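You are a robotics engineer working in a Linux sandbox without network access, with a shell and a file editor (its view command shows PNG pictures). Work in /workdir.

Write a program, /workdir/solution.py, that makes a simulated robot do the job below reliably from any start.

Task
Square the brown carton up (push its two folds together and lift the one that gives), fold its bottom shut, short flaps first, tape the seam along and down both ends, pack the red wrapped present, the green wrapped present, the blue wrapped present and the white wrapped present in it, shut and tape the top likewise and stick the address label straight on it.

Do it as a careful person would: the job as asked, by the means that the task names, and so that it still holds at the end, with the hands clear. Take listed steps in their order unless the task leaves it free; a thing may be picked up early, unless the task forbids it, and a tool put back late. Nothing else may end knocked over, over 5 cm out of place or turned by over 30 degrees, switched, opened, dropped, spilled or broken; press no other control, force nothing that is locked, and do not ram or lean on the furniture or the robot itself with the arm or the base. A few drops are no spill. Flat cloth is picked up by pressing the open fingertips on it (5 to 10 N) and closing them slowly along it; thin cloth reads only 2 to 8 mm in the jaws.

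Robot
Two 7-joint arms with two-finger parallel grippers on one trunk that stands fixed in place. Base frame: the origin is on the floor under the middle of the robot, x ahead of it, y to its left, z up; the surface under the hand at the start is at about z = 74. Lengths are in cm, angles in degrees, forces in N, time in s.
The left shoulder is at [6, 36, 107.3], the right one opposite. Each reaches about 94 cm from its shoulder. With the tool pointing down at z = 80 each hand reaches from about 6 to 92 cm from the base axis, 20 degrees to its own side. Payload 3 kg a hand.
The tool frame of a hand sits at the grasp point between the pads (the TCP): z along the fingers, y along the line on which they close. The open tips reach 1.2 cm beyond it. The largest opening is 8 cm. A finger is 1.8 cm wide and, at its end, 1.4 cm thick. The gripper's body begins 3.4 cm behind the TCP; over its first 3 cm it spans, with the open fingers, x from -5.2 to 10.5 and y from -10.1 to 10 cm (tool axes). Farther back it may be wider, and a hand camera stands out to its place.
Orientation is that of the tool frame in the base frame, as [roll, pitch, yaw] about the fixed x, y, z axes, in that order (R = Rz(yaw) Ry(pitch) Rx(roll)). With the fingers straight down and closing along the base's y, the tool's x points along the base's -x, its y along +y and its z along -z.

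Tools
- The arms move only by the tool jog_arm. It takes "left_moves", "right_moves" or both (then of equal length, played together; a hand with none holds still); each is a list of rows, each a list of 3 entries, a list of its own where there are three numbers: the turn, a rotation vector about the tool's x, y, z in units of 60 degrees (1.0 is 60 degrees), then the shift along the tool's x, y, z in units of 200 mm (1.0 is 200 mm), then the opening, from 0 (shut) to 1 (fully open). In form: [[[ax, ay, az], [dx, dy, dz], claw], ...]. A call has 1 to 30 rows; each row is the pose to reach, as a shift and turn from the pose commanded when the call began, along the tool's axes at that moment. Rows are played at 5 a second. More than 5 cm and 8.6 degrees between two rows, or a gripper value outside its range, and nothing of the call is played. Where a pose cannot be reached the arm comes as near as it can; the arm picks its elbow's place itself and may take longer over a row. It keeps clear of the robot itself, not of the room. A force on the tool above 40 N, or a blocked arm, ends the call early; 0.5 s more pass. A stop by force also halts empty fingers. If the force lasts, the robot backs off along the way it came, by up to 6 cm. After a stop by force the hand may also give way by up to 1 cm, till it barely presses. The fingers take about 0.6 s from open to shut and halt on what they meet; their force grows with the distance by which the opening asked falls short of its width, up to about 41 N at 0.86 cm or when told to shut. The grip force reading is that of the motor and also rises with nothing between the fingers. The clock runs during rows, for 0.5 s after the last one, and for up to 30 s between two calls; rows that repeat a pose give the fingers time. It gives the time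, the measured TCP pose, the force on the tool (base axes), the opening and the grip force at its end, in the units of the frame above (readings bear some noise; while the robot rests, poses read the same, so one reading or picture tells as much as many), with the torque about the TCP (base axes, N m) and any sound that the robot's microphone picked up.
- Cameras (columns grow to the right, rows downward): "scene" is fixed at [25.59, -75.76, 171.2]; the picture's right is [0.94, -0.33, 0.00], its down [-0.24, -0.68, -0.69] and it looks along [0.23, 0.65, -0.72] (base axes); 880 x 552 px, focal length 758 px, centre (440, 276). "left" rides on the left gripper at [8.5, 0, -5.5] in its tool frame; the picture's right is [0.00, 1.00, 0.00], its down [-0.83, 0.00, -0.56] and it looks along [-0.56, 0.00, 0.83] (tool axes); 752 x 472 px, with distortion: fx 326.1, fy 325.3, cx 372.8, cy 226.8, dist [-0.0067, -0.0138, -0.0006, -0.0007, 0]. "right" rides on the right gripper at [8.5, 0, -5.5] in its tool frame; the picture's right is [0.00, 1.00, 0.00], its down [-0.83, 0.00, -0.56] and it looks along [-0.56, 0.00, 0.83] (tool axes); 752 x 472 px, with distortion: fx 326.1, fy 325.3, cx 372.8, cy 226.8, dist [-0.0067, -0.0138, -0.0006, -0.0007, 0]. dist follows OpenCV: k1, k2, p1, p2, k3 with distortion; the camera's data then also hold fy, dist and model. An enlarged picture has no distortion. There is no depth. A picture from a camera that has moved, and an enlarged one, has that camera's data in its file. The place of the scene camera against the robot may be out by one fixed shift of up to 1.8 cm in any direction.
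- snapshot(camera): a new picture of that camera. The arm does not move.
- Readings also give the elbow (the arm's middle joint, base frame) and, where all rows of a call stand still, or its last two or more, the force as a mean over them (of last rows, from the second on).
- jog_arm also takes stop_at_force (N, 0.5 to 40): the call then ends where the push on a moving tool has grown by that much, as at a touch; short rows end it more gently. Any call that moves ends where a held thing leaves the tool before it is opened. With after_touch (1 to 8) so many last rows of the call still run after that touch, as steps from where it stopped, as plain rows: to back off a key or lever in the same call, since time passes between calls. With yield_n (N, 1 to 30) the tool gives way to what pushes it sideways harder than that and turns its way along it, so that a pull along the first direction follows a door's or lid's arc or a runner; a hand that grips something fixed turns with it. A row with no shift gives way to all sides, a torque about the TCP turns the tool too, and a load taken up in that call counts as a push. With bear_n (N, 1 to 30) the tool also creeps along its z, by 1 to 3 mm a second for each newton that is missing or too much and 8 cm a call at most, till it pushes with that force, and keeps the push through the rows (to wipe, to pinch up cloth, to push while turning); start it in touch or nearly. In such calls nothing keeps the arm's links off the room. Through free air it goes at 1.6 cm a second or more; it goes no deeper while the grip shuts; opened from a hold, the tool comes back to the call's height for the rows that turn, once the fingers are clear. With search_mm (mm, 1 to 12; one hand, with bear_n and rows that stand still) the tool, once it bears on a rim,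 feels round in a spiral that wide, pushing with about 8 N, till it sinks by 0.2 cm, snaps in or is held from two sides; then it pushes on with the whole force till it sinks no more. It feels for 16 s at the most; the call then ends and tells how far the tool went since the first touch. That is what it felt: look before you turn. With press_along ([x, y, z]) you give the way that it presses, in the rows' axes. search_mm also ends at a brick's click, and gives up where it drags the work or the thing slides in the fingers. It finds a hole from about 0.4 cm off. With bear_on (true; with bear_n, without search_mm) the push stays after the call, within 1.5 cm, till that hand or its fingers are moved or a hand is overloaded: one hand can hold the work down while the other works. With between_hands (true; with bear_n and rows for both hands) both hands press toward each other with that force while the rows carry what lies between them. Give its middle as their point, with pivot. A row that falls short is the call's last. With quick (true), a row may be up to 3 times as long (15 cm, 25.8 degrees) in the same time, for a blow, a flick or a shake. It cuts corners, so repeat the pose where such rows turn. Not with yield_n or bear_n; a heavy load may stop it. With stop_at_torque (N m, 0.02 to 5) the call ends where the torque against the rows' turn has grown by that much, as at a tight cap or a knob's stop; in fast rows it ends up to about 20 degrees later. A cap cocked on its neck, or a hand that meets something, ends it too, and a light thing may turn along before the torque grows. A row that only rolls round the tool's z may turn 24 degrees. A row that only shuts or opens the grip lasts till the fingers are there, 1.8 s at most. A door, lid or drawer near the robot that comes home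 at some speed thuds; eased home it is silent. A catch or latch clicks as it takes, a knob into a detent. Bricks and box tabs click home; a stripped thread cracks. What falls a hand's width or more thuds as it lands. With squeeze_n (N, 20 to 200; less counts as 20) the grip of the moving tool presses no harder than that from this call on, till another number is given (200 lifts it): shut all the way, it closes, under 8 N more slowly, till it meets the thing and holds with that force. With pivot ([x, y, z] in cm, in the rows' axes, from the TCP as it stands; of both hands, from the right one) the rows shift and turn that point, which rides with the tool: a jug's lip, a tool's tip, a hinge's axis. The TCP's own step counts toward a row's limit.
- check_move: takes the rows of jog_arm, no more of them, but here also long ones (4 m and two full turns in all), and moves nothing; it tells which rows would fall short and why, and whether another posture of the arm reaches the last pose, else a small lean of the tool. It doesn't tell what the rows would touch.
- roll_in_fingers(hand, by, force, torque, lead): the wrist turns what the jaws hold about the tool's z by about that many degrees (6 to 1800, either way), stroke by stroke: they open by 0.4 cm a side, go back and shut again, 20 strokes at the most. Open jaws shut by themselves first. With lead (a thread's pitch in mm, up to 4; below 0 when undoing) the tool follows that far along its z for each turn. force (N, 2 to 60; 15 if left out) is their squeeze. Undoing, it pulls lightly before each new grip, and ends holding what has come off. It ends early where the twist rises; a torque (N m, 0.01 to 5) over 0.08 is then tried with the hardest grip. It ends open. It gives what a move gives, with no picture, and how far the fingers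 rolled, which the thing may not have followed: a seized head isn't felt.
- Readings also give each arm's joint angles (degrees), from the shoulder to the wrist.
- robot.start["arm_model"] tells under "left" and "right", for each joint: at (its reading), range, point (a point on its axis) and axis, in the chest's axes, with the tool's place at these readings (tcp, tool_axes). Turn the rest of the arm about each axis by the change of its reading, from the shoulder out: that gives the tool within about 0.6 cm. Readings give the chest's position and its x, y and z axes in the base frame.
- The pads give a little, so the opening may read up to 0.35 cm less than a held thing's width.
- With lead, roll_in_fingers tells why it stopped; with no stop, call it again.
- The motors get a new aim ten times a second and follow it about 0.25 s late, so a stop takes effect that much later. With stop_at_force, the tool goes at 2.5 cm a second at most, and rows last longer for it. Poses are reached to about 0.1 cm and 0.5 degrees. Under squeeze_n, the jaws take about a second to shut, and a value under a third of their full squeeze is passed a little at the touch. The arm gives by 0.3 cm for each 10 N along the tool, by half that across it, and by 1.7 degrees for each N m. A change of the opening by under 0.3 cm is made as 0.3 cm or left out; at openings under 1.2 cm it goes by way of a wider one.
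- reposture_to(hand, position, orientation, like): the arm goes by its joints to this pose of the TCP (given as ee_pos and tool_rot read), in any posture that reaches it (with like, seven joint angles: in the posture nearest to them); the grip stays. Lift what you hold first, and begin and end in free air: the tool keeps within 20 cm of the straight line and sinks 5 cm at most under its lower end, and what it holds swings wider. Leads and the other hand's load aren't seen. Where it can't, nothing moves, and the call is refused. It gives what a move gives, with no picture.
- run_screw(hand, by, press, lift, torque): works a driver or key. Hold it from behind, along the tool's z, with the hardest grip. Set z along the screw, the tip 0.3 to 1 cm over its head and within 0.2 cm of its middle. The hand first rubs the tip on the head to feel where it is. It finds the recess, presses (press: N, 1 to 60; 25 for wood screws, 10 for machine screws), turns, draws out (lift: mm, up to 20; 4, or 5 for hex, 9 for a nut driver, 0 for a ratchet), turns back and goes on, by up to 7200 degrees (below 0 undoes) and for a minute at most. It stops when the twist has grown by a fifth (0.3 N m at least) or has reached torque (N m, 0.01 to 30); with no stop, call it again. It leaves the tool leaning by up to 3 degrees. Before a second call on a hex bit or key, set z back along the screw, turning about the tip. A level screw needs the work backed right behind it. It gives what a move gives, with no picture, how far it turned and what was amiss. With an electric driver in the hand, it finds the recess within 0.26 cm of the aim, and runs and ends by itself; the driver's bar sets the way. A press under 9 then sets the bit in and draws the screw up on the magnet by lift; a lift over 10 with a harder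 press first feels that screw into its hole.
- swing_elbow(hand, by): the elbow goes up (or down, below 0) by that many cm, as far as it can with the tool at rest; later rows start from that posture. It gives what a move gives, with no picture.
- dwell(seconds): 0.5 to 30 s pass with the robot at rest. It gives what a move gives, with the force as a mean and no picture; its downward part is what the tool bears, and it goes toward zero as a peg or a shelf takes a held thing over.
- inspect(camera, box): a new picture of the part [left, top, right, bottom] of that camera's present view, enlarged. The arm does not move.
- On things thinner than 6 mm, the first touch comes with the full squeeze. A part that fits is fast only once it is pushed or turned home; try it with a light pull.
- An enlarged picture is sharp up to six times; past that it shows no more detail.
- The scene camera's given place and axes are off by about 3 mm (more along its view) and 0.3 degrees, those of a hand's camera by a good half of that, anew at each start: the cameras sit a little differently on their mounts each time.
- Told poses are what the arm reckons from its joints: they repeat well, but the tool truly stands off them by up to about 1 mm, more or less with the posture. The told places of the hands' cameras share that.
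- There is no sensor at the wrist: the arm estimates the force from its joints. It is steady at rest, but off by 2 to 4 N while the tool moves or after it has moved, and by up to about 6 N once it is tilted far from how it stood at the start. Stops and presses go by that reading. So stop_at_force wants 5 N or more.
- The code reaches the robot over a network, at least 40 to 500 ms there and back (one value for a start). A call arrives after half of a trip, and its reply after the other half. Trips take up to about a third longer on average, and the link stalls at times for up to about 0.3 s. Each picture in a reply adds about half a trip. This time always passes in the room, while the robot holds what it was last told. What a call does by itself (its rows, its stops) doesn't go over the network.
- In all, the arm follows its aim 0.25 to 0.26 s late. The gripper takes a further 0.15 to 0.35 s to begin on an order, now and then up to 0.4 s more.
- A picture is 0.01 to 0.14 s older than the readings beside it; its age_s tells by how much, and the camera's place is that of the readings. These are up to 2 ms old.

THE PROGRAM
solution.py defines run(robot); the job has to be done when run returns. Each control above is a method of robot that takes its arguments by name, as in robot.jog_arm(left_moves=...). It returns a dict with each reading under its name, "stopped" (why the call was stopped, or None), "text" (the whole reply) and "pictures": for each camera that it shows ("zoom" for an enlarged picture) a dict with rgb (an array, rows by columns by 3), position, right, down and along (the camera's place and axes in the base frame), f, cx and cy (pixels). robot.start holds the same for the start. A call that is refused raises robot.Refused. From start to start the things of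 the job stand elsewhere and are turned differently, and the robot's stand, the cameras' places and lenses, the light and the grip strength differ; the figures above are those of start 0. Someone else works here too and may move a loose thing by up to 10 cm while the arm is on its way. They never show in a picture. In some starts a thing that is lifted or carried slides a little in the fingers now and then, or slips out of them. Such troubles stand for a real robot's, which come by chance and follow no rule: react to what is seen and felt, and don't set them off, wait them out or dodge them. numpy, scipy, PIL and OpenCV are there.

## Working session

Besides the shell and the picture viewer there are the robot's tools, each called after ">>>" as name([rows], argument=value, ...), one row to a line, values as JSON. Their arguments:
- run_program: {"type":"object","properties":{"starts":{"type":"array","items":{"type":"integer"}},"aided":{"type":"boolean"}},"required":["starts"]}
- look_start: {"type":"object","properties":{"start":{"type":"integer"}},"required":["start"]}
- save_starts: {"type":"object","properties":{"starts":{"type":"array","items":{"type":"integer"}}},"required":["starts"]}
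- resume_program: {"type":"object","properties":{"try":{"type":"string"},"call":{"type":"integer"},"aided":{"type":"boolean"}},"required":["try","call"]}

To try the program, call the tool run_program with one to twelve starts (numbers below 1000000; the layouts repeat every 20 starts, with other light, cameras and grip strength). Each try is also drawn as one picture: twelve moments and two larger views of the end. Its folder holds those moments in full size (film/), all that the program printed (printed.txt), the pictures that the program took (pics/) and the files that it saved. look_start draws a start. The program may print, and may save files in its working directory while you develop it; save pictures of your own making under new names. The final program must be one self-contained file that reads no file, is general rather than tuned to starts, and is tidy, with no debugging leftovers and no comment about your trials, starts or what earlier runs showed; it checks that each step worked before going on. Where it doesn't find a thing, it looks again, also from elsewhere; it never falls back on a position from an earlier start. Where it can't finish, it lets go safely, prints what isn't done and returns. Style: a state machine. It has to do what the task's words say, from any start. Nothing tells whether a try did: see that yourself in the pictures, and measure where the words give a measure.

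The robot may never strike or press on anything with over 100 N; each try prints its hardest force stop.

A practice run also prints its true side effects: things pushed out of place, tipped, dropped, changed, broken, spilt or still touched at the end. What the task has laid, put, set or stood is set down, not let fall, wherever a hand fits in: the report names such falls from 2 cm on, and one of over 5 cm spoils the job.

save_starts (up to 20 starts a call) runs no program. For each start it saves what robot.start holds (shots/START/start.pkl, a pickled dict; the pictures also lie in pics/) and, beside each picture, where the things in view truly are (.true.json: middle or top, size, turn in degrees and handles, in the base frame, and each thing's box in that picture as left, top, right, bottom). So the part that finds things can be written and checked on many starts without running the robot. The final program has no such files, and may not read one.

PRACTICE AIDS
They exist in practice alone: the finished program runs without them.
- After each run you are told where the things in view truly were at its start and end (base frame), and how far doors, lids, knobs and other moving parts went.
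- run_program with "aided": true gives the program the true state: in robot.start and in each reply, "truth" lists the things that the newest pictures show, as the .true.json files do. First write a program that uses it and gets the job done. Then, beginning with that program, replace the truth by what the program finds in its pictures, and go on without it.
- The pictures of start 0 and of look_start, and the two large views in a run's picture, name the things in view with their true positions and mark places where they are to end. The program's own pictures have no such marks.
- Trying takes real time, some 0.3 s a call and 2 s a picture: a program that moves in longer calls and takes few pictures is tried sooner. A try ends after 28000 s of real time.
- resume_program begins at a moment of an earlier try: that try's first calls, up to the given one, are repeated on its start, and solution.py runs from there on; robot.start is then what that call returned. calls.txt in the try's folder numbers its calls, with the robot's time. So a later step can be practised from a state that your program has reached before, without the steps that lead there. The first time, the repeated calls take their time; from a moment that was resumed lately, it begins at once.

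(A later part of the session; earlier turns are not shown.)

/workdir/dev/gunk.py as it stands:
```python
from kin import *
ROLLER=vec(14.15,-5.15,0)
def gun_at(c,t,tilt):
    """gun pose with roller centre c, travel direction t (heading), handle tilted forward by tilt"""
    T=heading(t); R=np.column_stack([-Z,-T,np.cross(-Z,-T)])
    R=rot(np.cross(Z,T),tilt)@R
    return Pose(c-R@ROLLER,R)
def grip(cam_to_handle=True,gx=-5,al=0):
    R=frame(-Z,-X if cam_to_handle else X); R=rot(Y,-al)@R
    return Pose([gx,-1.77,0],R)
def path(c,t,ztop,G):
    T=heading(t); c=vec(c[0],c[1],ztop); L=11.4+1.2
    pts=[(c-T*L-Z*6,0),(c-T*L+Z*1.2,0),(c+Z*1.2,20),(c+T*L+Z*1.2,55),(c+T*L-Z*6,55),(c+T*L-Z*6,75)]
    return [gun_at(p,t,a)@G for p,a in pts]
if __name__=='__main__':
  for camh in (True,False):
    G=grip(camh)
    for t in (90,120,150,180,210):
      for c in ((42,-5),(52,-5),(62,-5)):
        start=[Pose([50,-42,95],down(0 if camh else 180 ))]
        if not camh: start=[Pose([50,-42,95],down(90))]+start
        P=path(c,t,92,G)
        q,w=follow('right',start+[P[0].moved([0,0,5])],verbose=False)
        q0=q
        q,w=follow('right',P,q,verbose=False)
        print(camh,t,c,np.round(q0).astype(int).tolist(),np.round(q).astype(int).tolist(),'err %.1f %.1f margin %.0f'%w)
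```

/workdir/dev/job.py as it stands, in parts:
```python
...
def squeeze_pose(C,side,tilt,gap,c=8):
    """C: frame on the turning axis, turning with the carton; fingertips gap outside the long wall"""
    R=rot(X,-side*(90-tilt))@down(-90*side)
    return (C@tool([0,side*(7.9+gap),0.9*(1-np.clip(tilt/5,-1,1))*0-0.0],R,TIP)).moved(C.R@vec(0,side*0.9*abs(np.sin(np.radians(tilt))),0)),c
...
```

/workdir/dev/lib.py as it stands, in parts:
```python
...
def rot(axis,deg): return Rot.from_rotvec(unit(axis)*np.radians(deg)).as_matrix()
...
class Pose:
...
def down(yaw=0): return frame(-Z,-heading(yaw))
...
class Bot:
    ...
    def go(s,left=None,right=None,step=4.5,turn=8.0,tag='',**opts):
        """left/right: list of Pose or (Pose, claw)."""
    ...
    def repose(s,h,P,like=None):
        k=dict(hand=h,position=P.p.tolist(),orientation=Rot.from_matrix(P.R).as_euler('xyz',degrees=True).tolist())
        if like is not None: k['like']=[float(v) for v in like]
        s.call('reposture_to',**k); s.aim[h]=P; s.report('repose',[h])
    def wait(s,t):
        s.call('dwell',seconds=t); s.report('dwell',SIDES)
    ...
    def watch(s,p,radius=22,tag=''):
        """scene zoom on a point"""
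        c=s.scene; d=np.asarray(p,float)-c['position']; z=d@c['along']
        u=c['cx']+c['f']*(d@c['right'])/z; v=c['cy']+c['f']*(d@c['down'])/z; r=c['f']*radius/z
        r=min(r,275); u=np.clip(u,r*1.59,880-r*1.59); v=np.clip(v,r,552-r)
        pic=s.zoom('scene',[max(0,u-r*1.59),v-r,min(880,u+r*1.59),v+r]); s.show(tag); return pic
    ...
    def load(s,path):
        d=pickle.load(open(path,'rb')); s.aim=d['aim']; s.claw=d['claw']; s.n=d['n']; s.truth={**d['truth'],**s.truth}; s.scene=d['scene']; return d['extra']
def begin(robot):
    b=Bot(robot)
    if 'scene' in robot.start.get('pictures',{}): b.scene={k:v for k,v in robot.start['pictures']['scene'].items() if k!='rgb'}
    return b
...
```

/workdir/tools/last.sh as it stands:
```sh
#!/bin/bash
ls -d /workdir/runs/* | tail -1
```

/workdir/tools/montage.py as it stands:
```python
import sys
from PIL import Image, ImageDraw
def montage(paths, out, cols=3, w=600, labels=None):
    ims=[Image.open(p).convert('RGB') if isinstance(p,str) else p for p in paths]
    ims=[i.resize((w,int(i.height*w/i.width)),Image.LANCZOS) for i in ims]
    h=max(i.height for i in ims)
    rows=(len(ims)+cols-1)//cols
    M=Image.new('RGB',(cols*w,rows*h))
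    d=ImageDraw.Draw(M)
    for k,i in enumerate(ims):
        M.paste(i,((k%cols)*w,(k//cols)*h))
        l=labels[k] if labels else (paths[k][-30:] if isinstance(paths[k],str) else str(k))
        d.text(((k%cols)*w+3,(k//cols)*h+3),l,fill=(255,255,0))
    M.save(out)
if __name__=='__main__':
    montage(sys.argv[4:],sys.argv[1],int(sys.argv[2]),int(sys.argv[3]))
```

```bash
cd /workdir; cat dev/lib.py; cat dev/job.py; cat solution.py
```

```text
import numpy as np, json, os, sys, time, pickle
from scipy.spatial.transform import Rotation as Rot
SIDES=('left','right')
X,Y,Z=np.eye(3)
def vec(*a): return np.array(a,float)
def unit(v): v=np.asarray(v,float); return v/np.linalg.norm(v)
def rot(axis,deg): return Rot.from_rotvec(unit(axis)*np.radians(deg)).as_matrix()
def rotvec(R): return np.degrees(Rot.from_matrix(R).as_rotvec())
def heading(deg): return vec(np.cos(np.radians(deg)),np.sin(np.radians(deg)),0)
def wrap(a,p=360): return (a+p/2)%p-p/2
class Pose:
    def __init__(s,p,R=None): s.p=np.array(p,float); s.R=np.eye(3) if R is None else np.array(R,float)
    def __matmul__(s,o):
        if isinstance(o,Pose): return Pose(s.p+s.R@o.p,s.R@o.R)
        return np.asarray(o,float)@s.R.T+s.p
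    def inv(s): return Pose(-s.R.T@s.p,s.R.T)
    def moved(s,d): return Pose(s.p+np.asarray(d,float),s.R)
    def turned(s,axis,deg,about=None):
        Q=rot(axis,deg); c=s.p if about is None else np.asarray(about,float)
        return Pose(c+Q@(s.p-c),Q@s.R)
    def toward(s,o,f): return Pose(s.p+f*(o.p-s.p), s.R@Rot.from_rotvec(f*Rot.from_matrix(s.R.T@o.R).as_rotvec()).as_matrix())
    def gap(s,o): return np.linalg.norm(s.p-o.p), np.linalg.norm(rotvec(s.R.T@o.R))
    def __repr__(s): return f'P({np.round(s.p,2).tolist()} z{np.round(s.R[:,2],2).tolist()} x{np.round(s.R[:,0],2).tolist()})'
def frame(z,x):
    z=unit(z); x=unit(np.asarray(x,float)-z*np.dot(x,z)); return np.column_stack([x,np.cross(z,x),z])
def down(yaw=0): return frame(-Z,-heading(yaw))
LOG=None
def log(*a):
    global LOG
    if LOG is None: LOG=open('log.txt','a')
    print(*a,file=LOG,flush=True)
class Short(Exception): pass
class Bot:
    strict=True
    def __init__(s,robot):
        s.robot=robot; s.n=0; s.truth={}; s.read(robot.start)
        s.aim={h:s.pose[h] for h in SIDES}; s.claw={h:min(8,s.opening[h]) for h in SIDES}
    def read(s,r):
        s.last=r
        for t in r.get('truth') or []:
            k=t['name']+(str(t['size']) if t['name']=='wrapped present' else '')
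            s.truth[k]=t
        if 'left_ee_pos' not in r: return
        s.t=r['t']
        s.pose={h:Pose(r[h+'_ee_pos'],Rot.from_euler('xyz',r[h+'_tool_rot'],degrees=True).as_matrix()) for h in SIDES}
        s.force={h:np.array(r[h+'_force']) for h in SIDES}
        s.moment={h:np.array(r[h+'_moment']) for h in SIDES}
        s.opening={h:r[h+'_opening'] for h in SIDES}
        s.joints={h:np.array(r[h+'_joint angles']) for h in SIDES}
    def call(s,name,**k):
        s.n+=1; r=getattr(s.robot,name)(**k); s.read(r); return r
    def report(s,tag,hands):
        r=s.last
        extra={k:v for k,v in r.items() if not any(k.endswith(e) for e in ('ee_pos','tool_rot','_force','moment','opening','joint angles','elbow','chest position','chest axes','z of','mean force')) and k not in('text','t','pictures','truth') and not k.startswith('stopped in') and v}
        extra={k:str(v)[:110] for k,v in extra.items()}
        log(f'#{s.n} t={s.t} {tag}',extra or '')
        for h in hands:
            d,a=s.aim[h].gap(s.pose[h])
            log(f'    {h[0]} {s.pose[h]} err {np.round(s.pose[h].p-s.aim[h].p,2).tolist()} {a:.1f} F{s.force[h].tolist()} M{s.moment[h].tolist()} o{s.opening[h]} g{r[h+"_grasp_force"]} q{np.round(s.joints[h]).astype(int).tolist()}')
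    def go(s,left=None,right=None,step=4.5,turn=8.0,tag='',**opts):
        """left/right: list of Pose or (Pose, claw)."""
        paths={h:(p if isinstance(p,list) else [p]) for h,p in (('left',left),('right',right)) if p is not None}
        n=max(len(p) for p in paths.values())
        rows={h:[] for h in paths}; cur={h:(s.aim[h],s.claw[h]) for h in paths}
        for i in range(n):
            nxt={}
            for h,p in paths.items():
                w=p[min(i,len(p)-1)]
                nxt[h]=(w if isinstance(w,tuple) else (w,cur[h][1]))
            m=1
            for h in paths:
                d,a=cur[h][0].gap(nxt[h][0]); m=max(m,int(np.ceil(max(d/step,a/turn)-1e-6)))
            for h in paths:
                for k in range(1,m+1): rows[h].append((cur[h][0].toward(nxt[h][0],k/m),cur[h][1]+(nxt[h][1]-cur[h][1])*k/m))
            cur=nxt
        total=len(next(iter(rows.values()))); calls=-(-total//30); size=-(-total//calls)
        for i in range(0,total,size):
            args={}
            for h in rows:
                inv=s.aim[h].inv(); out=[]
                for P,c in rows[h][i:i+size]:
                    D=inv@P; out.append([(rotvec(D.R)/60).tolist(),(D.p/20).tolist(),float(np.clip(c/8,0,1))])
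                args[h+'_moves']=out
            c0=dict(s.claw); r=s.call('jog_arm',**args,**opts)
            for h in rows: s.aim[h],s.claw[h]=rows[h][min(i+size,total)-1]
            s.report(tag,list(rows))
            short=any('out of reach' in k for k in r)
            if r['stopped'] or short or opts.get('bear_n') or opts.get('yield_n'):
                for h in rows: s.aim[h]=s.pose[h]
                if r['stopped'] or short:
                    for h in rows:
                        if abs(s.claw[h]-c0[h])>0.01: s.claw[h]=s.opening[h]
                    if short and s.strict: raise Short(tag)
                    return r['stopped'] or 'short'
        return None
    def grip(s,h,claw,**o):
        return s.go(**{h:[(s.aim[h],claw)]},tag='grip',**o)
    def repose(s,h,P,like=None):
        k=dict(hand=h,position=P.p.tolist(),orientation=Rot.from_matrix(P.R).as_euler('xyz',degrees=True).tolist())
        if like is not None: k['like']=[float(v) for v in like]
        s.call('reposture_to',**k); s.aim[h]=P; s.report('repose',[h])
    def wait(s,t):
        s.call('dwell',seconds=t); s.report('dwell',SIDES)
    def snap(s,cam):
        r=s.call('snapshot',camera=cam); return r['pictures'][cam]
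    def zoom(s,cam,box):
        r=s.call('inspect',camera=cam,box=[int(round(b)) for b in box]); return r['pictures']['zoom']
    def watch(s,p,radius=22,tag=''):
        """scene zoom on a point"""
        c=s.scene; d=np.asarray(p,float)-c['position']; z=d@c['along']
        u=c['cx']+c['f']*(d@c['right'])/z; v=c['cy']+c['f']*(d@c['down'])/z; r=c['f']*radius/z
        r=min(r,275); u=np.clip(u,r*1.59,880-r*1.59); v=np.clip(v,r,552-r)
        pic=s.zoom('scene',[max(0,u-r*1.59),v-r,min(880,u+r*1.59),v+r]); s.show(tag); return pic
    def show(s,tag=''):
        T=s.last.get('truth') or []
        log(f'  [{s.n}] truth {tag}:',' | '.join((t['name'].replace('brown carton ','').replace(' flap','').replace('bottom','B').replace('top','T')+(f" {t['now']}" if 'now' in t else f" {t.get('centre',t.get('top'))} y{t.get('yaw')} t{t.get('tilt')}")) for t in sorted(T,key=lambda t:(t['name'][-9:],t['name'])) if ('carton' in t['name'] and 'leaflet' not in t['name'] and 'inside' not in t['name'] and abs(t.get('now',1))>0.5) or 'gun' in t['name']))
    def save(s,name,**extra):
        pickle.dump(dict(aim=s.aim,claw=s.claw,n=s.n,truth=s.truth,scene=s.scene,pose=s.pose,extra=extra),open(f'state_{name}.pkl','wb')); log('SAVED',name,'call',s.n)
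    def load(s,path):
        d=pickle.load(open(path,'rb')); s.aim=d['aim']; s.claw=d['claw']; s.n=d['n']; s.truth={**d['truth'],**s.truth}; s.scene=d['scene']; return d['extra']
def begin(robot):
    b=Bot(robot)
    if 'scene' in robot.start.get('pictures',{}): b.scene={k:v for k,v in robot.start['pictures']['scene'].items() if k!='rgb'}
    return b
CAM=Pose([8.5,0,-5.5],np.column_stack([[0,1,0],[-0.8268,0,-0.5625],[-0.5625,0,0.8268]]))
def look_pose(cam_pos,target,up):
    """tool pose that puts the hand camera at cam_pos looking at target, picture's up along `up`"""
    a=unit(np.asarray(target,float)-cam_pos); d=unit(-np.asarray(up,float)+a*np.dot(up,a)); r=np.cross(d,a)
    return Pose(cam_pos,np.column_stack([r,d,a]))@CAM.inv()
from lib import *
TABLE=74.0
TIP=vec(0,0,1.2)
def tool(tip,R,point=TIP): return Pose(np.asarray(tip,float)-R@point,R)
def carton_truth(b,cam='left'):
    b.snap(cam); b.show(); T=b.truth
    f,k=vec(*T['brown carton']['centre']),vec(*T['brown carton back wall']['centre'])
    return (f+k)/2,T['brown carton']['yaw']
def stand_up(b,hinge,yaw,centre,H):
    """hinge: middle of the upper bottom flap's crease; yaw: direction bottom -> top"""
    F=Pose(hinge,rot(Z,yaw))
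    R=rot(Y,-62)@down(-90)
    b.go(left=(F@Pose([-12,0,12],rot(Y,-40)@down(-90)),5))
    b.go(left=[F@Pose([-11.5,0,0.5],R),F@Pose([-5.3,0,0],R)],step=2)
    b.go(left=[(F@Pose([-5.3,0,z],R),c) for z,c in ((0.3,3),(0.8,1.5),(1.5,0),(1.5,0),(1.5,0),(1.5,0))])
    b.snap('left'); b.show('pinched')
    hold=Pose([-5,7.7,0],down(0))
    at=lambda z,a: Pose([centre[0],centre[1],z],rot(Z,a))@Pose([7.7,5.1,0],down(-90))@Pose([-7.6,0,0])
    top=Pose(vec(centre[0],centre[1],105)+rot(Z,yaw)@vec(7.2,-2.6,0),rot(Z,yaw)@down(-90))
    b.go(left=[F@Pose([-5.3,0,9],R),F@Pose([-1,0,16],rot(Y,-40)@down(-90)),top],step=2,turn=5)
    b.snap('left'); b.show('hanging')
    c=vec(centre[0],centre[1],0)
    turn=H+90-yaw
    b.go(left=[top.turned(Z,a,c) for a in np.linspace(0,turn,16)[1:]])
    P=b.aim['left']; P=Pose([P.p[0],P.p[1],97.0],P.R)
    b.go(left=[P.moved([0,0,2])],step=2); b.go(left=P,step=0.5)
    b.snap('left'); b.show('down')
def short_pose(K,end,s,z,T=35,D=3.8):
    """closed fingertips s inward of the short crease at this end, z above it"""
    R=rot(Y,end*T)@down(-90)
    return (K@tool([end*(11.0-s),7.5-D,z],R),0)
def short_arc(K,end,a,r=4.5,T=35):
    t=np.radians(a); m=vec(np.cos(t),-np.sin(t)); e=1.4*vec(np.cos(np.radians(T)),np.sin(np.radians(T)))
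    corner=r*vec(np.sin(t),np.cos(t))-0.4*m
    c=corner-e*np.clip(m@e*3,-1,1)
    return short_pose(K,end,*c,T=T)
def fold_short(b,K):
    """K: carton frame at the height of the short creases"""
    def both(f,*a,**k): return b.go(**{h:[f(K,e,*x) for x in a] for h,e in (('left',1),('right',-1))},**k)
    both(short_pose,(-4,12)); both(short_pose,(-3.5,4),step=2); b.snap('right'); b.show('start')
    both(short_arc,*[(a,) for a in np.linspace(0,45,9)]); b.snap('right'); b.show('45')
    both(short_arc,*[(a,) for a in np.linspace(45,90,9)[1:]],(100,4.3),(110,4.1),(120,4.0),step=0.6); b.snap('right'); b.show('120')
    both(short_arc,(90,),(60,),(40,),step=1.0); both(short_pose,(0,12))
def pinch_turn(b,K,K2,hand='right',side=-1):
    """K, K2: carton frames at the height of the short creases; pinches the long flap at y=side*7.7"""
    G=Pose([0,side*7.7,5.9],down(0) if hand=='right' else down(180))
    b.go(**{hand:[(K@G.moved([0,0,8]),4),(K@G,4)]},step=3); b.grip(hand,0)
    up=vec(0,0,0.6)
    b.go(**{hand:[(K.toward(K2,f)@G).moved(up) for f in np.linspace(0,1,13)]})
    b.go(**{hand:K2@G}); b.grip(hand,4); b.go(**{hand:K2@G.moved([0,0,8])})
def long_pose(K,side,s,z,T=45,u=0):
    R=rot(X,-side*T)@down(-90*side)
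    return (K@tool([u,side*(7.5-s),z+0.35],R),0)
def long_arc(K,side,a,r=4.5,T=45):
    t=np.radians(a); m=vec(np.cos(t),-np.sin(t)); e=0.9*vec(np.cos(np.radians(T)),np.sin(np.radians(T)))
    corner=r*vec(np.sin(t),np.cos(t))-0.4*m
    return long_pose(K,side,*(corner-e*np.clip(m@e*3,-1,1)),T=T)
def edge_pose(K,side,a,r,T=25): return long_pose(K,side,r*np.sin(np.radians(a))-0.5,r*np.cos(np.radians(a))-0.14,T)
def start_long(b,K,h,side):
    b.go(**{h:edge_pose(K,side,0,6.8)},step=0.3,stop_at_force=8)
    r=(K.inv()@b.aim[h]@TIP)[2]-0.21; log('r',r)
    b.go(**{h:[edge_pose(K,side,a,r-0.4) for a in np.linspace(0,30,10)]+[long_arc(K,side,a,r,T) for a,r,T in zip(np.linspace(35,65,8),np.linspace(6.8,6.4,8),np.linspace(27,55,8))]})
def fold_long(b,K):
    press=lambda z: (K@tool([0,4,z],down(-90)),8)
    b.go(left=press(11),right=edge_pose(K,-1,0,11)); b.go(left=press(6),right=edge_pose(K,-1,0,8.5))
    b.go(left=press(0.3),step=0.8)
    start_long(b,K,'right',-1); b.snap('left'); b.show('first')
    b.go(left=[press(11),edge_pose(K,1,0,11),edge_pose(K,1,0,8.5)],right=[long_arc(K,-1,65,6.4,55)]+[long_arc(K,-1,a,6.2,55) for a in (75,85)])
    start_long(b,K,'left',1); b.snap('left'); b.show('second')
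    b.go(left=[long_arc(K,1,a,6.2,55) for a in (70,75,80,85,88,90)],right=[long_arc(K,-1,a,6.2,55) for a in (85,85,85,85,88,90)]); b.snap('left'); b.show('both')
    b.go(left=[long_arc(K,1,a,6.2,55) for a in (75,60,40)]+[long_pose(K,1,0,11)],right=[long_arc(K,-1,a,6.2,55) for a in (75,60,40)]+[long_pose(K,-1,0,11)],step=1.5)
    b.snap('left'); b.show('rest')
from gunk import gun_at, grip as gun_grip
def hold_pose(K,x,z,T=20,c=5): return (K@tool([x,0,z],rot(Y,-T)@down(0),vec(0.9,0,1.2)),c)
def squeeze_pose(C,side,tilt,gap,c=8):
    """C: frame on the turning axis, turning with the carton; fingertips gap outside the long wall"""
    R=rot(X,-side*(90-tilt))@down(-90*side)
    return (C@tool([0,side*(7.9+gap),0.9*(1-np.clip(tilt/5,-1,1))*0-0.0],R,TIP)).moved(C.R@vec(0,side*0.9*abs(np.sin(np.radians(tilt))),0)),c
def flip(b,centre,H,top=91.9,zg=84.5):
    C=lambda z,a: Pose([centre[0],centre[1],z],rot(Z,H)@rot(Y,a))
    def both(*a,**k): return b.go(**{h:[squeeze_pose(C(z,t),s,30*np.cos(np.radians(t)),g) for z,t,g in a] for h,s in (('left',1),('right',-1))},**k)
    both((zg+14,0,4)); both((zg,0,2),step=3); both((zg,0,0.3),(zg,0,-0.4),step=0.3)
    both((92.5,0,-0.4),step=2)
    both(*[(92.5,a,-0.4) for a in np.linspace(0,90,16)[1:]]); b.snap('left'); b.show('90')
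    both(*[(92.5,a,-0.4) for a in np.linspace(90,180,16)[1:]])
    zf=TABLE+top-zg
    both((zf+1.5,180,-0.4),step=2); both((zf,180,-0.4),step=0.4); both((zf,180,2),step=0.5); both((zf+14,180,6))
def splay_pose(K,side,a,r=6,T=10):
    t=np.radians(a); m=vec(np.cos(t),-np.sin(t)); e=0.9*vec(np.cos(np.radians(T)),np.sin(np.radians(T)))
    corner=r*vec(np.sin(t),np.cos(t))
    return long_pose(K,side,*(corner+e*np.clip(m@e*3,-1,1)),T=T)
def splay_long(b,K):
    def both(f,*a,**k): return b.go(**{h:[f(K,e,*x) for x in a] for h,e in (('left',1),('right',-1))},**k)
    both(long_pose,(2,11,15)); both(long_pose,(2,5.5,15),step=2)
    both(splay_pose,*[(a,) for a in np.linspace(0,-60,11)]); b.snap('left'); b.show('60')
    both(splay_pose,*[(a,) for a in np.linspace(-60,-125,11)[1:]]); b.snap('left'); b.show('125')
    both(splay_pose,(-100,),(-75,),(-50,),step=1.5); both(long_pose,(-5,14,10)); b.snap('left'); b.show('rest')
import sys; sys.path.insert(0,'/workdir/dev')
from job import *
def run(robot):
    b=begin(robot); e=b.load('/workdir/runs/028_start10/state_j.pkl')
    b.repose('right',Pose([55,-35,108],down(105)),[0,10,0,115,0,55,-100])
    b.repose('left',Pose([52,15,108],down(-75)),[0,10,20,115,0,55,-70])
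    flip(b,(56.7,-9.15),15); b.save('k')
    b.go(left=Pose([55,5,106],down(-75)),right=Pose([58,-28,106],down(105)))
    c,yaw=carton_truth(b); log(c,yaw); K=Pose([c[0],c[1],c[2]+4.7],rot(Z,wrap(yaw-15,180)+15)); b.save('l',K=K)
    splay_long(b,K); b.save('m',K=K)
```

```bash
cd /workdir; cat runs/029_start10/log.txt | cut -c1-260 | head -60; cat tools/lg.sh tools/p.sh; ls runs/029_start10 runs/029_start10/pics runs/029_start10/film; cat dev/gunk.py
```

```text
#150 t=234.4 repose 
    r P([55.01, -34.97, 108.03] z[-0.0, -0.0, -1.0] x[0.26, -0.97, -0.0]) err [0.01, 0.03, 0.03] 0.2 F[2.4, 1.3, -0.8] M[-0.03, 0.12, -0.07] o6.01 g0.0 q[0, -10, 1, 129, 0, 62, -104]
#151 t=236.8 repose 
    l P([52.02, 15.02, 108.02] z[0.0, -0.0, -1.0] x[-0.26, 0.97, -0.01]) err [0.02, 0.02, 0.02] 0.3 F[-1.8, -1.6, 0.1] M[0.27, -0.22, 0.06] o4.95 g0.0 q[7, -8, 17, 126, 3, 61, -53]
#152 t=239.8  
    l P([53.21, 3.8, 99.07] z[0.22, -0.84, -0.5] x[-0.13, 0.48, -0.87]) err [-0.02, 0.02, -0.03] 0.1 F[-3.2, -1.5, 2.5] M[0.23, 0.22, 0.46] o8.0 g0.1 q[16, 4, 12, 135, 100, 40, -132]
    r P([60.11, -22.03, 99.07] z[-0.22, 0.84, -0.5] x[0.13, -0.48, -0.87]) err [-0.06, 0.05, -0.03] 0.2 F[1.7, -1.7, -0.8] M[0.03, -0.09, 0.13] o8.0 g0.0 q[-2, 19, 0, 114, 57, 81, -134]
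#153 t=242.2  
    l P([53.7, 1.84, 85.08] z[0.22, -0.84, -0.5] x[-0.13, 0.48, -0.87]) err [-0.05, -0.01, -0.02] 0.1 F[-3.6, -2.2, 0.3] M[0.11, 0.06, 0.45] o8.0 g0.0 q[17, 25, 11, 128, 114, 41, -154]
    r P([59.62, -20.17, 85.07] z[-0.22, 0.84, -0.5] x[0.13, -0.48, -0.87]) err [-0.03, -0.02, -0.03] 0.2 F[1.3, 0.5, -1.8] M[-0.11, -0.01, 0.11] o8.0 g0.1 q[-2, 34, 3, 113, 60, 72, -145]
#154 t=244.6  
    l P([54.39, -0.14, 85.03] z[0.22, -0.84, -0.5] x[-0.13, 0.48, -0.87]) err [0.02, 0.33, -0.07] 0.1 F[-7.0, 5.2, 0.1] M[0.05, 0.01, 0.47] o8.0 g0.0 q[19, 27, 12, 125, 115, 39, -153]
    r P([59.21, -18.24, 85.16] z[-0.22, 0.84, -0.5] x[0.13, -0.49, -0.87]) err [0.18, -0.41, 0.06] 0.2 F[3.4, -8.5, -2.3] M[0.09, -0.13, 0.31] o8.0 g0.1 q[1, 33, 2, 114, 62, 70, -145]
#155 t=246.1  
    l P([54.41, -0.46, 93.05] z[0.22, -0.84, -0.5] x[-0.13, 0.48, -0.87]) err [0.04, 0.01, -0.05] 0.1 F[-3.9, -3.4, 0.5] M[0.26, 0.17, 0.47] o8.0 g0.2 q[19, 16, 13, 128, 108, 36, -141]
    r P([58.99, -17.76, 92.99] z[-0.23, 0.84, -0.5] x[0.13, -0.48, -0.87]) err [-0.04, 0.07, -0.11] 0.3 F[1.2, -0.4, -3.3] M[-0.01, -0.13, -0.05] o8.0 g0.1 q[1, 23, 2, 116, 61, 74, -138]
#156 t=249.8  
    l P([54.45, -0.41, 92.58] z[0.26, -0.97, -0.01] x[-0.97, -0.26, 0.0]) err [0.0, 0.34, 0.08] 0.4 F[-5.8, 0.5, 5.1] M[0.48, 0.4, 0.59] o7.96 g0.0 q[5, 26, 19, 131, 122, 69, -74]
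    r P([59.14, -17.92, 92.64] z[-0.25, 0.97, -0.01] x[-0.97, -0.25, 0.0]) err [0.19, -0.37, 0.14] 0.7 F[6.0, -6.9, -0.1] M[-0.25, -0.15, 0.18] o7.96 g0.0 q[-4, 37, 0, 109, 74, 99, -57]
  [157] truth 90: red tape gun [63.3, -43.1, 76.9] y9.0 t0 | back B 89.9 | front B 90.0 | brown carton [52.8, -2.3, 86.6] y-165.0 t90
#158 t=253.7  
    l P([54.33, -0.21, 93.11] z[0.21, -0.84, -0.5] x[0.13, -0.49, 0.86]) err [-0.04, 0.26, 0.01] 0.6 F[-5.5, 2.9, -0.1] M[0.25, 0.01, 0.24] o8.0 g0.0 q[-2, 19, 34, 127, 105, 31, 37]
    r P([59.18, -18.2, 93.12] z[-0.23, 0.83, -0.5] x[-0.14, 0.48, 0.86]) err [0.15, -0.37, 0.02] 0.5 F[3.6, -7.8, -2.7] M[-0.07, -0.14, 0.36] o8.0 g0.0 q[7, 24, -5, 116, 62, 76, 40]
#159 t=254.8  {'stopped': 'stopped in row 3 (left hand): the force on the tool passed its limit at 93 N (the readings are from after the ', 'stops so far': '1, the hardest at 93 N'}
    l P([54.34, -0.28, 91.51] z[0.21, -0.84, -0.5] x[0.13, -0.48, 0.87]) err [-0.03, 0.19, 8.01] 0.8 F[-5.3, -1.6, 1.5] M[-0.02, -0.03, 0.51] o8.0 g0.2 q[-1, 21, 34, 127, 106, 32, 35]
    r P([59.2, -18.22, 91.63] z[-0.23, 0.83, -0.5] x[-0.14, 0.48, 0.87]) err [0.17, -0.39, 8.13] 0.8 F[1.1, -2.3, -0.3] M[-0.02, -0.01, 0.08] o8.0 g0.0 q[7, 26, -4, 115, 62, 76, 39]
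#160 t=260.4  {'stops so far': '1, the hardest at 93 N'}
    l P([54.32, -0.14, 81.93] z[0.22, -0.84, -0.5] x[0.13, -0.49, 0.86]) err [-0.05, 0.33, -0.07] 0.4 F[-5.3, 3.7, 3.1] M[0.25, 0.07, 0.22] o8.0 g0.0 q[2, 35, 29, 122, 114, 32, 19]
    r P([59.13, -18.21, 82.04] z[-0.22, 0.84, -0.5] x[-0.13, 0.48, 0.87]) err [0.1, -0.38, 0.04] 0.1 F[3.1, -6.5, 0.0] M[-0.11, -0.17, 0.55] o8.0 g0.0 q[6, 37, -3, 112, 66, 72, 32]
#161 t=262.1  {'stops so far': '1, the hardest at 93 N'}
    l P([53.76, 1.93, 81.98] z[0.22, -0.84, -0.5] x[0.13, -0.48, 0.87]) err [0.01, 0.08, -0.02] 0.1 F[-2.3, -0.5, 2.2] M[0.29, 0.16, 0.34] o8.0 g0.0 q[0, 33, 29, 125, 113, 34, 18]
    r P([59.61, -20.17, 82.01] z[-0.22, 0.84, -0.5] x[-0.13, 0.48, 0.87]) err [-0.04, -0.02, 0.01] 0.3 F[0.8, 1.2, -1.6] M[-0.23, 0.02, -0.01] o8.0 g0.1 q[4, 38, -4, 111, 64, 73, 32]
#162 t=263.5  {'stops so far': '1, the hardest at 93 N'}
    l P([52.64, 5.75, 96.04] z[0.23, -0.83, -0.51] x[0.13, -0.49, 0.86]) err [-0.08, 0.04, 0.04] 0.7 F[-3.7, -3.2, -1.4] M[-0.02, -0.07, 0.45] o8.0 g0.0 q[-6, 7, 32, 137, 102, 39, 42]
    r P([60.58, -24.11, 96.01] z[-0.22, 0.84, -0.5] x[-0.12, 0.49, 0.86]) err [-0.1, -0.1, 0.01] 0.4 F[1.8, -1.6, -3.6] M[0.13, 0.01, 0.29] o8.0 g0.2 q[2, 23, -6, 112, 58, 83, 42]
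SAVED k call 162
#163 t=268.2  {'right hand out of reach, approached as far as the arm can': 'row 12 (row 12: joint 7 at its end (1 is at the shoulder); short by 0.3 cm and 4.0 degrees)', 'stops so far': '1, the hardest at 93 N'}
    l P([53.81, 5.37, 101.28] z[0.59, -0.25, -0.77] x[0.75, 0.52, 0.41]) err [-1.19, 0.37, -4.72] 85.8 F[-1.8, 0.4, -0.2] M[-0.11, -0.08, 0.06] o8.0 g0.0 q[63, 12, -27, 113, 165, -18, 79]
    r P([59.23, -26.02, 100.96] z[0.38, 0.54, -0.75] x[0.9, -0.02, 0.44]) err [1.23, 1.98, -5.04] 90.2 F[1.8, -1.5, -1.4] M[0.02, -0.22, 0.14] o8.0 g0.2 q[96, 38, -99, 137, 92, 66, 119]
#!/bin/bash
# short log of the newest run
cd /workdir; d=${RUN:-$(tools/last.sh)}
cat $d/log.txt | sed -E "s/ z\[[^]]*\] x\[[^]]*\]\)//; s/ M\[[^]]*\]//; s/, 'stops so far.*//; s/\{'stops so far.*//; s/\(the readings.*//; s/[a-z]+ [TB] -?[0-2]\.[0-9] \| //g; s/red tape gun [^|]*\| //; s/(back|right) wall [0-9.]* \| //g; s/brown carton/C/; s/, /,/g" | grep -v '^#.*t=[0-9.]* *$' | cut -c1-${W:-200} | sed -n "${1:-1,\$p}"
#!/bin/bash
# montage of last N pictures: p.sh N cols width [glob]
cd /workdir; d=${RUN:-$(tools/last.sh)}
python3 tools/montage.py view/m.png ${2:-3} ${3:-500} $(ls $d/pics/*${4}*.png | tail -${1:-6})
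runs/029_start10:
calls.txt
film
film.png
log.txt
pics
printed.txt
solution.py
state_k.pkl

runs/029_start10/film:
00_204s.png
01_204s.png
02_216s.png
03_216s.png
04_229s.png
05_229s.png
06_242s.png
07_242s.png
08_260s.png
09_260s.png
10_268s.png
11_268s.png

runs/029_start10/pics:
189_zoom.json
189_zoom.png
198_left.json
198_left.png
from kin import *
ROLLER=vec(14.15,-5.15,0)
def gun_at(c,t,tilt):
    """gun pose with roller centre c, travel direction t (heading), handle tilted forward by tilt"""
    T=heading(t); R=np.column_stack([-Z,-T,np.cross(-Z,-T)])
    R=rot(np.cross(Z,T),tilt)@R
    return Pose(c-R@ROLLER,R)
def grip(cam_to_handle=True,gx=-5,al=0):
    R=frame(-Z,-X if cam_to_handle else X); R=rot(Y,-al)@R
    return Pose([gx,-1.77,0],R)
def path(c,t,ztop,G):
    T=heading(t); c=vec(c[0],c[1],ztop); L=11.4+1.2
    pts=[(c-T*L-Z*6,0),(c-T*L+Z*1.2,0),(c+Z*1.2,20),(c+T*L+Z*1.2,55),(c+T*L-Z*6,55),(c+T*L-Z*6,75)]
    return [gun_at(p,t,a)@G for p,a in pts]
if __name__=='__main__':
  for camh in (True,False):
    G=grip(camh)
    for t in (90,120,150,180,210):
      for c in ((42,-5),(52,-5),(62,-5)):
        start=[Pose([50,-42,95],down(0 if camh else 180 ))]
        if not camh: start=[Pose([50,-42,95],down(90))]+start
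        P=path(c,t,92,G)
        q,w=follow('right',start+[P[0].moved([0,0,5])],verbose=False)
        q0=q
        q,w=follow('right',P,q,verbose=False)
        print(camh,t,c,np.round(q0).astype(int).tolist(),np.round(q).astype(int).tolist(),'err %.1f %.1f margin %.0f'%w)
```

```bash
cd /workdir; cat > solution.py <<'EOF'
import sys; sys.path.insert(0,'/workdir/dev')
from job import *
def run(robot):
    b=begin(robot); e=b.load('/workdir/runs/028_start10/state_j.pkl')
    b.repose('right',Pose([55,-35,108],down(105)),[0,10,0,115,0,55,-100])
    b.repose('left',Pose([52,15,108],down(-75)),[0,10,20,115,0,55,-70])
    centre=(56.7,-9.15); H=15; zg=85.5
    C=lambda z,a: Pose([centre[0],centre[1],z],rot(Z,H)@rot(Y,a))
    def both(*a,**k): return b.go(**{h:[squeeze_pose(C(z,t),s,30*np.cos(np.radians(t)),g) for z,t,g in a] for h,s in (('left',1),('right',-1))},**k)
    both((zg+14,0,4)); both((zg,0,2),step=3); both((zg,0,0.3),(zg,0,-0.4),step=0.3)
    b.watch([56,-9,85],18,'squeezed')
    both((zg+1,0,-0.4),step=0.3)
    b.watch([56,-9,85],18,'lift1')
    both((zg+1,0,-0.8),step=0.3)
    both((zg+2,0,-0.8),step=0.3)
    b.watch([56,-9,85],18,'lift2')
    both((zg+5,0,-0.8),step=1)
    b.watch([56,-9,85],18,'lift5')
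    b.wait(3)
    b.watch([56,-9,85],18,'wait')
EOF
```

```text
(no output)
```

>>> resume_program(try="028_start10", call=149, aided=true)

```text
start 10: the program ran to its end; ended at 254 s after 15 calls; force stops 0; side effects: parcel is still touched; parcel back is still touched; picture: runs/030_start10/film.png
truly, at the start (base frame, cm): brown carton middle [61.5, -6.0, 74.2], turned -90.0 degrees; wrapped present middle [60.8, 24.4, 76.5], turned -83.0 degrees; brown carton inside top [57.0, -6.0, 81.8], turned -90.0 degrees; wrapped present middle [61.4, 14.4, 76.7], turned -90.0 degrees; wrapped present middle [52.4, 23.8, 76.2], turned -88.0 degrees; wrapped present middle [53.0, 13.8, 76.4], turned -81.0 degrees; address label middle [75.4, 19.5, 81.5], turned -90.0 degrees; brown carton back bottom flap middle [52.6, -21.0, 75.1], turned to 0.0 degrees (shut 90.0, open 0.0); brown carton front bottom flap middle [52.6, -6.0, 74.2], turned to 0.0 degrees (shut 90.0, open 0.0); brown carton right bottom flap middle [53.0, -24.5, 74.4], turned to -0.0 degrees (shut 90.0, open 0.0); brown carton left bottom flap middle [53.0, -2.5, 74.8], turned to 0.0 degrees (shut 90.0, open 0.0); brown carton back wall middle [61.5, -21.0, 75.1], turned to 178.0 degrees (shut 90.0, open 0.0); present board middle [56.9, 19.1, 74.4], turned -86.0 degrees; brown carton right wall middle [61.5, -24.5, 74.4], turned to 2.0 degrees (shut 90.0, open 0.0); brown carton left wall middle [61.5, -2.5, 74.8], turned to 2.0 degrees (shut 90.0, open 0.0); brown carton back top flap middle [70.4, -21.0, 75.1], turned to 0.0 degrees (shut 90.0, open 0.0)
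truly, at the end (base frame, cm): brown carton middle [55.1, -1.7, 86.6], turned -165.0 degrees; wrapped present middle [60.8, 24.4, 76.5], turned -83.0 degrees; brown carton inside top [57.0, -9.2, 91.1], turned -165.0 degrees; wrapped present middle [61.4, 14.4, 76.7], turned -90.0 degrees; wrapped present middle [52.4, 23.8, 76.2], turned -88.0 degrees; wrapped present middle [53.0, 13.8, 76.4], turned -81.0 degrees; address label middle [75.4, 19.5, 81.5], turned -90.0 degrees; brown carton back wall middle [58.5, -16.7, 86.6], turned to 92.3 degrees (shut 90.0, open 0.0); brown carton front bottom flap middle [56.0, -5.4, 91.7], turned to 90.0 degrees (shut 90.0, open 0.0); brown carton back bottom flap middle [57.5, -13.0, 91.7], turned to 89.9 degrees (shut 90.0, open 0.0); brown carton left bottom flap middle [63.8, -7.2, 91.3], turned to 89.7 degrees (shut 90.0, open 0.0); brown carton right bottom flap middle [49.7, -11.3, 91.3], turned to 89.7 degrees (shut 90.0, open 0.0); brown carton front top flap middle [55.1, -1.8, 77.8], turned to 1.1 degrees (shut 90.0, open 0.0); brown carton back top flap middle [58.4, -16.6, 77.8], turned to 1.2 degrees (shut 90.0, open 0.0); brown carton left wall middle [67.6, -6.4, 86.6], turned to 87.7 degrees (shut 90.0, open 0.0); brown carton right wall middle [45.9, -12.1, 86.6], turned to 87.7 degrees (shut 90.0, open 0.0)
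truly, parts that move: brown carton back bottom flap turns from 90 (shut) to 0 (open) degrees: 0 at the start, 0 to 90 on the way, 89.9 at the end; brown carton front bottom flap turns from 90 (shut) to 0 (open) degrees: 0 at the start, 0 to 90 on the way, 90 at the end; brown carton right bottom flap turns from 90 (shut) to 0 (open) degrees: -0 at the start, -0 to 89.7 on the way, 89.7 at the end; brown carton left bottom flap turns from 90 (shut) to 0 (open) degrees: 0 at the start, 0 to 89.7 on the way, 89.7 at the end; brown carton back wall turns from 90 (shut) to 0 (open) degrees: 178 at the start, 92.2 to 178 on the way, 92.3 at the end; brown carton right wall turns from 90 (shut) to 0 (open) degrees: 2 at the start, 2 to 87.8 on the way, 87.7 at the end; brown carton left wall turns from 90 (shut) to 0 (open) degrees: 2 at the start, 2 to 87.8 on the way, 87.7 at the end; brown carton back top flap turns from 90 (shut) to 0 (open) degrees: 0 at the start, 0 to 1.4 on the way, 1.2 at the end
```

```bash
cd /workdir; tools/lg.sh; tools/p.sh 5 3 620 zoom
```

```text
#150 t=234.5 repose 
    r P([55.05,-34.98,108.01] err [0.05,0.02,0.01] 0.3 F[2.5,1.8,-1.0] o6.01 g0.0 q[-2,-10,3,129,1,61,-104]
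#151 t=237.0 repose 
    l P([52.0,14.99,108.03] err [0.0,-0.01,0.03] 0.1 F[-2.0,-1.6,1.6] o4.95 g0.0 q[6,-8,17,126,3,62,-52]
    l P([53.2,3.8,100.12] err [-0.03,0.02,0.02] 0.3 F[-3.6,-1.4,1.3] o8.0 g0.1 q[16,3,12,135,98,40,-130]
    r P([60.13,-22.05,100.0] err [-0.04,0.03,-0.1] 0.2 F[1.5,-1.5,-0.9] o8.0 g0.0 q[-4,18,2,114,56,82,-134]
    l P([53.77,1.85,86.08] err [0.02,-0.0,-0.02] 0.3 F[-3.9,-1.6,1.1] o8.0 g0.0 q[17,24,12,128,113,40,-152]
    r P([59.6,-20.11,86.09] err [-0.05,0.04,-0.01] 0.3 F[1.3,0.9,-2.4] o8.0 g0.0 q[-1,32,2,113,61,72,-145]
    l P([54.43,-0.09,86.03] err [0.06,0.38,-0.07] 0.3 F[-8.0,7.7,0.2] o8.0 g0.0 q[19,26,12,125,114,38,-151]
    r P([59.1,-18.22,86.07] err [0.07,-0.39,-0.03] 0.3 F[3.2,-10.0,-2.5] o8.0 g0.1 q[0,32,3,114,62,70,-144]
  [155] truth squeezed: left wall 87.8 | back B 90.0 | front B 90.0 | left B 89.7 | right B 89.7 | C [55.0,-1.7,86.6] y-165.0 t90
    l P([54.41,-0.11,87.06] err [0.04,0.36,-0.04] 0.2 F[-6.6,4.4,-0.7] o8.0 g0.1 q[19,24,12,126,113,38,-150]
    r P([59.12,-18.26,87.08] err [0.09,-0.43,-0.02] 0.2 F[3.5,-7.5,-2.8] o8.0 g0.0 q[0,30,3,115,62,71,-144]
  [157] truth lift1: left wall 87.8 | back B 90.0 | front B 90.0 | left B 89.7 | right B 89.7 | C [55.0,-1.7,86.6] y-165.0 t90
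    l P([54.49,-0.14,87.01] err [0.01,0.71,-0.09] 0.4 F[-8.8,10.8,0.6] o8.0 g0.1 q[19,24,12,125,113,38,-150]
    r P([59.13,-18.27,87.08] err [0.21,-0.82,-0.02] 0.4 F[5.0,-14.0,-0.9] o8.0 g0.2 q[0,30,3,115,62,71,-144]
    l P([54.49,-0.15,87.98] err [0.01,0.7,-0.12] 0.4 F[-7.8,12.8,-0.2] o8.0 g0.0 q[19,23,12,126,112,38,-148]
    r P([59.23,-18.25,88.1] err [0.31,-0.8,0.0] 0.4 F[4.5,-15.7,-3.5] o8.0 g0.0 q[0,29,3,115,61,71,-143]
  [160] truth lift2: left wall 87.8 | back B 89.9 | front B 90.0 | left B 89.7 | right B 89.7 | C [55.1,-1.7,86.6] y-165.0 t90
    l P([54.48,-0.12,91.0] err [0.0,0.73,-0.1] 0.4 F[-7.8,12.2,1.8] o8.0 g0.1 q[19,19,13,127,110,37,-144]
    r P([59.15,-18.25,91.06] err [0.23,-0.8,-0.04] 0.4 F[5.7,-16.0,-4.1] o8.0 g0.1 q[0,26,3,116,61,73,-140]
  [162] truth lift5: left wall 87.8 | back B 89.9 | front B 90.0 | left B 89.7 | right B 89.7 | C [55.1,-1.7,86.6] y-165.0 t90
#163 t=254.0 dwell 
    l P([54.47,-0.14,91.02] err [-0.01,0.71,-0.08] 0.3 F[-7.7,12.6,2.2] o8.0 g0.1 q[19,19,13,127,110,37,-144]
    r P([59.13,-18.27,91.1] err [0.21,-0.82,0.0] 0.3 F[6.1,-16.1,-4.1] o8.0 g0.1 q[0,26,3,116,61,73,-140]
  [164] truth wait: left wall 87.7 | back B 89.9 | front B 90.0 | left B 89.7 | right B 89.7 | C [55.1,-1.7,86.6] y-165.0 t90
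```

View /workdir/view/m.png

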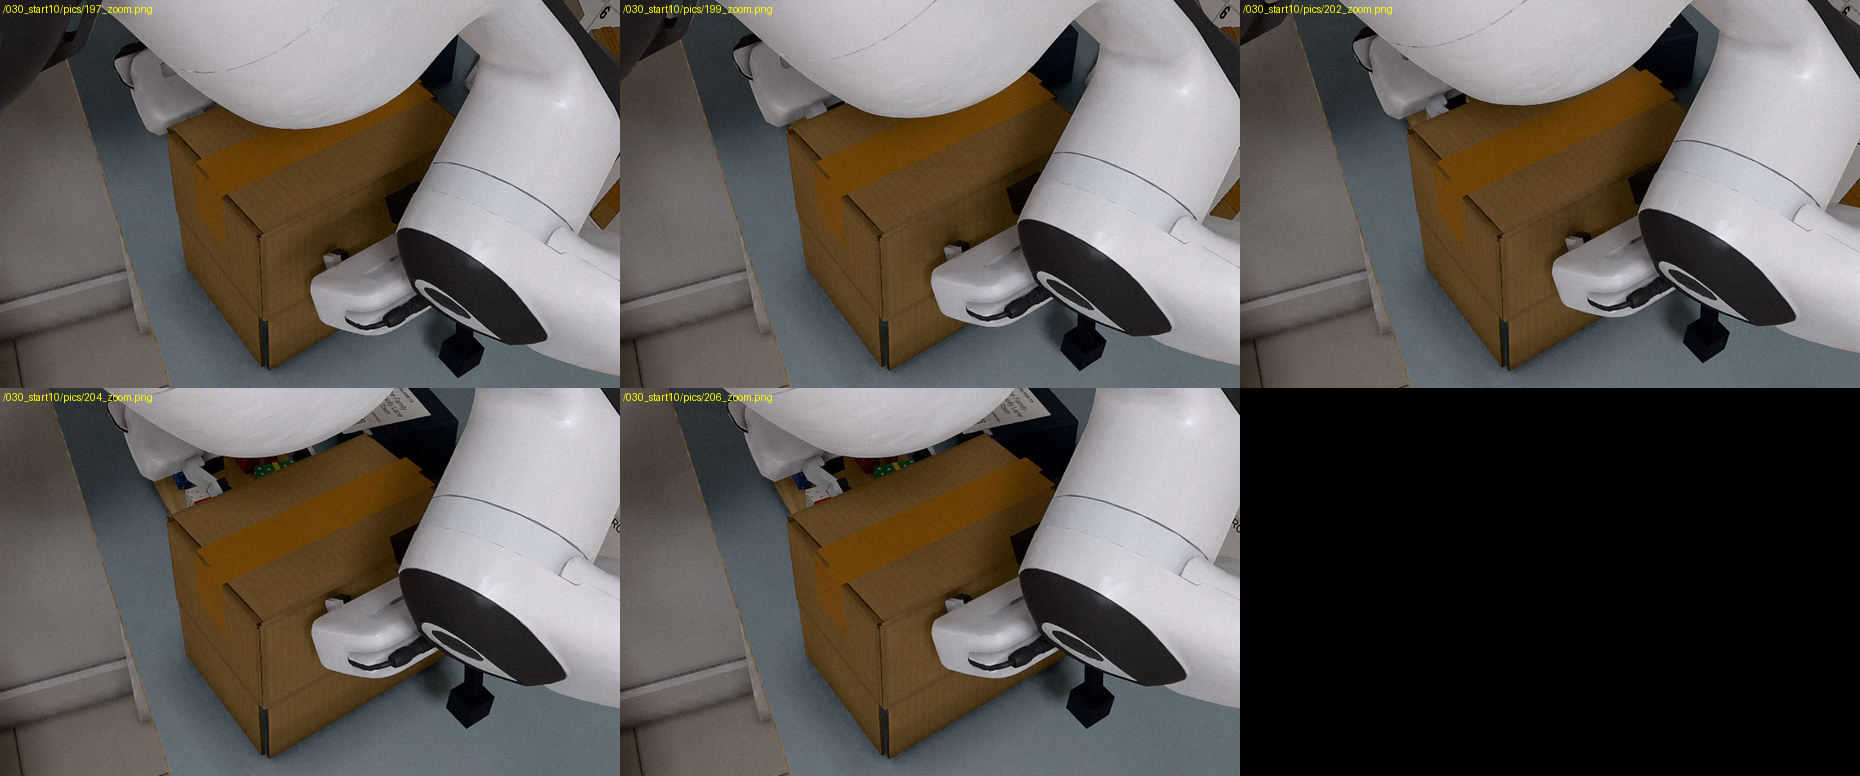

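```bash
cd /workdir; grep -B3 -A1 -E "pinched|hanging|truth down" runs/023_start10/log.txt | cut -c1-230 | head -30; python3 - <<'EOF'
import pickle
d=pickle.load(open('shots/10/start.pkl','rb'))
print(d.keys())
print(d['text'][:3000])
EOF
```

```text
    l P([51.34, -11.9, 87.74] z[0.88, 0.0, -0.47] x[0.0, 1.0, 0.01]) err [0.04, 0.2, -0.16] 0.3 F[-4.6, 0.4, -0.2] M[-0.04, -0.23, 0.0] o5.03 g0.1 q[18, 38, 40, 116, -114, 65, 45]
#42 t=52.8  
    l P([51.39, -11.93, 89.31] z[0.89, 0.0, -0.46] x[0.0, 1.0, 0.01]) err [0.09, 0.17, -0.09] 0.9 F[-1.2, -0.7, 1.0] M[0.06, -0.44, -0.09] o0.35 g33.5 q[17, 37, 42, 116, -114, 66, 44]
  [43] truth pinched: front T 3.6 | left T -0.7 | right T 1.1 | back wall 137.4 | right wall 42.6 | back B -16.1 | brown carton [59.9, -1.2, 75.8] y-91.0 t9
#44 t=57.1  
    l P([64.25, -13.54, 104.95] z[0.01, 0.0, -1.0] x[0.0, 1.0, 0.0]) err [0.05, 0.06, -0.05] 0.6 F[-1.7, 1.3, -1.1] M[-0.1, -0.28, 0.05] o0.35 g34.3 q[15, 56, 54, 52, -43, 88, -35]
  [45] truth hanging: front T 1.3 | left T -0.7 | right T 1.1 | back wall 105.0 | right wall 75.0 | back B -4.8 | brown carton [50.0, -10.0, 92.8] y-90.0 t84
#46 t=61.0  
--
    l P([64.26, -13.52, 98.82] z[0.01, 0.01, -1.0] x[0.0, 1.0, 0.01]) err [0.06, 0.08, -0.18] 0.4 F[1.0, 1.5, 0.6] M[-0.1, 0.02, -0.05] o0.35 g34.1 q[13, 58, 53, 59, -44, 81, -33]
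#48 t=63.7  
    l P([64.26, -13.49, 97.18] z[0.0, 0.01, -1.0] x[0.0, 1.0, 0.01]) err [0.06, 0.11, 0.18] 0.7 F[-1.4, 0.8, 5.7] M[0.21, -0.16, 0.04] o0.35 g33.7 q[12, 60, 54, 60, -46, 80, -32]
  [49] truth down: front T 1.3 | left T -0.7 | right T 1.1 | back wall 105.0 | right wall 75.1 | brown carton [49.4, -9.8, 86.6] y-90.0 t90
#50 t=65.6 grip 
dict_keys(['stopped', 'text', 't', 'left_ee_pos', 'left_tool_rot', 'left_force', 'left_moment', 'left_opening', 'left_grasp_force', 'left_joint angles', 'left_elbow', 'right_ee_pos', 'right_tool_rot', 'right_force', 'right_moment', 'right_opening', 'right_grasp_force', 'right_joint angles', 'right_elbow', 'chest position', 'chest axes', 'pictures', 'arm_model'])
t: 0.0
left_ee_pos: [51.18, 24.18, 106.94]
left_tool_rot: [180.0, -0.1, -180.0]
left_force: [0.0, 0.0, 0.0]
left_moment: [0.0, 0.0, 0.0]
left_opening: 8.0
left_grasp_force: 0.1
left_joint angles: [6.1, -13.7, 8.1, 133.9, 2.2, 59.7, 13.0]
left_elbow: [6.3, 34.8, 139.9]
right_ee_pos: [50.63, -14.18, 105.93]
right_tool_rot: [-180.0, 0.0, 180.0]
right_force: [0.0, 0.0, 0.0]
right_moment: [0.0, 0.0, 0.0]
right_opening: 8.0
right_grasp_force: 0.1
right_joint angles: [19.8, -7.9, 6.0, 129.5, 1.0, 58.4, 25.3]
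right_elbow: [9.3, -33.89, 139.71]
chest position: [0.01, -0.01, 107.28]
chest axes: [[1.0, 0.0, 0.0], [0.0, 1.0, 0.0], [0.0, 0.0, 1.0]]
```

```bash
cd /workdir; cat > solution.py <<'EOF'
import sys; sys.path.insert(0,'/workdir/dev')
from job import *
def run(robot):
    b=begin(robot); e=b.load('/workdir/runs/028_start10/state_j.pkl')
    b.repose('right',Pose([55,-35,108],down(105)),[0,10,0,115,0,55,-100])
    b.repose('left',Pose([52,15,108],down(-75)),[0,10,20,115,0,55,-70])
    centre=(56.7,-9.15); H=15; zg=87.5
    C=lambda z,a: Pose([centre[0],centre[1],z],rot(Z,H)@rot(Y,a))
    def both(*a,**k): return b.go(**{h:[squeeze_pose(C(z,0),s,t,g,c) for z,t,g,c in a] for h,s in (('left',1),('right',-1))},**k)
    both((zg+14,30,4,8))
    for t,c in ((15,8),(0,8),(0,0),(55,8)):
        z=zg if t<40 else 89
        both((z,t,2,c),step=3); both((z,t,0.3,c),(z,t,-0.8,c),step=0.4)
        both((z+1.5,t,-0.8,c),step=0.3)
        b.watch([56,-9,85],18,f'lift {t} {c}')
        both((z,t,-0.8,c),(z,t,1.5,c),step=0.3)
EOF
```

```text
(no output)
```

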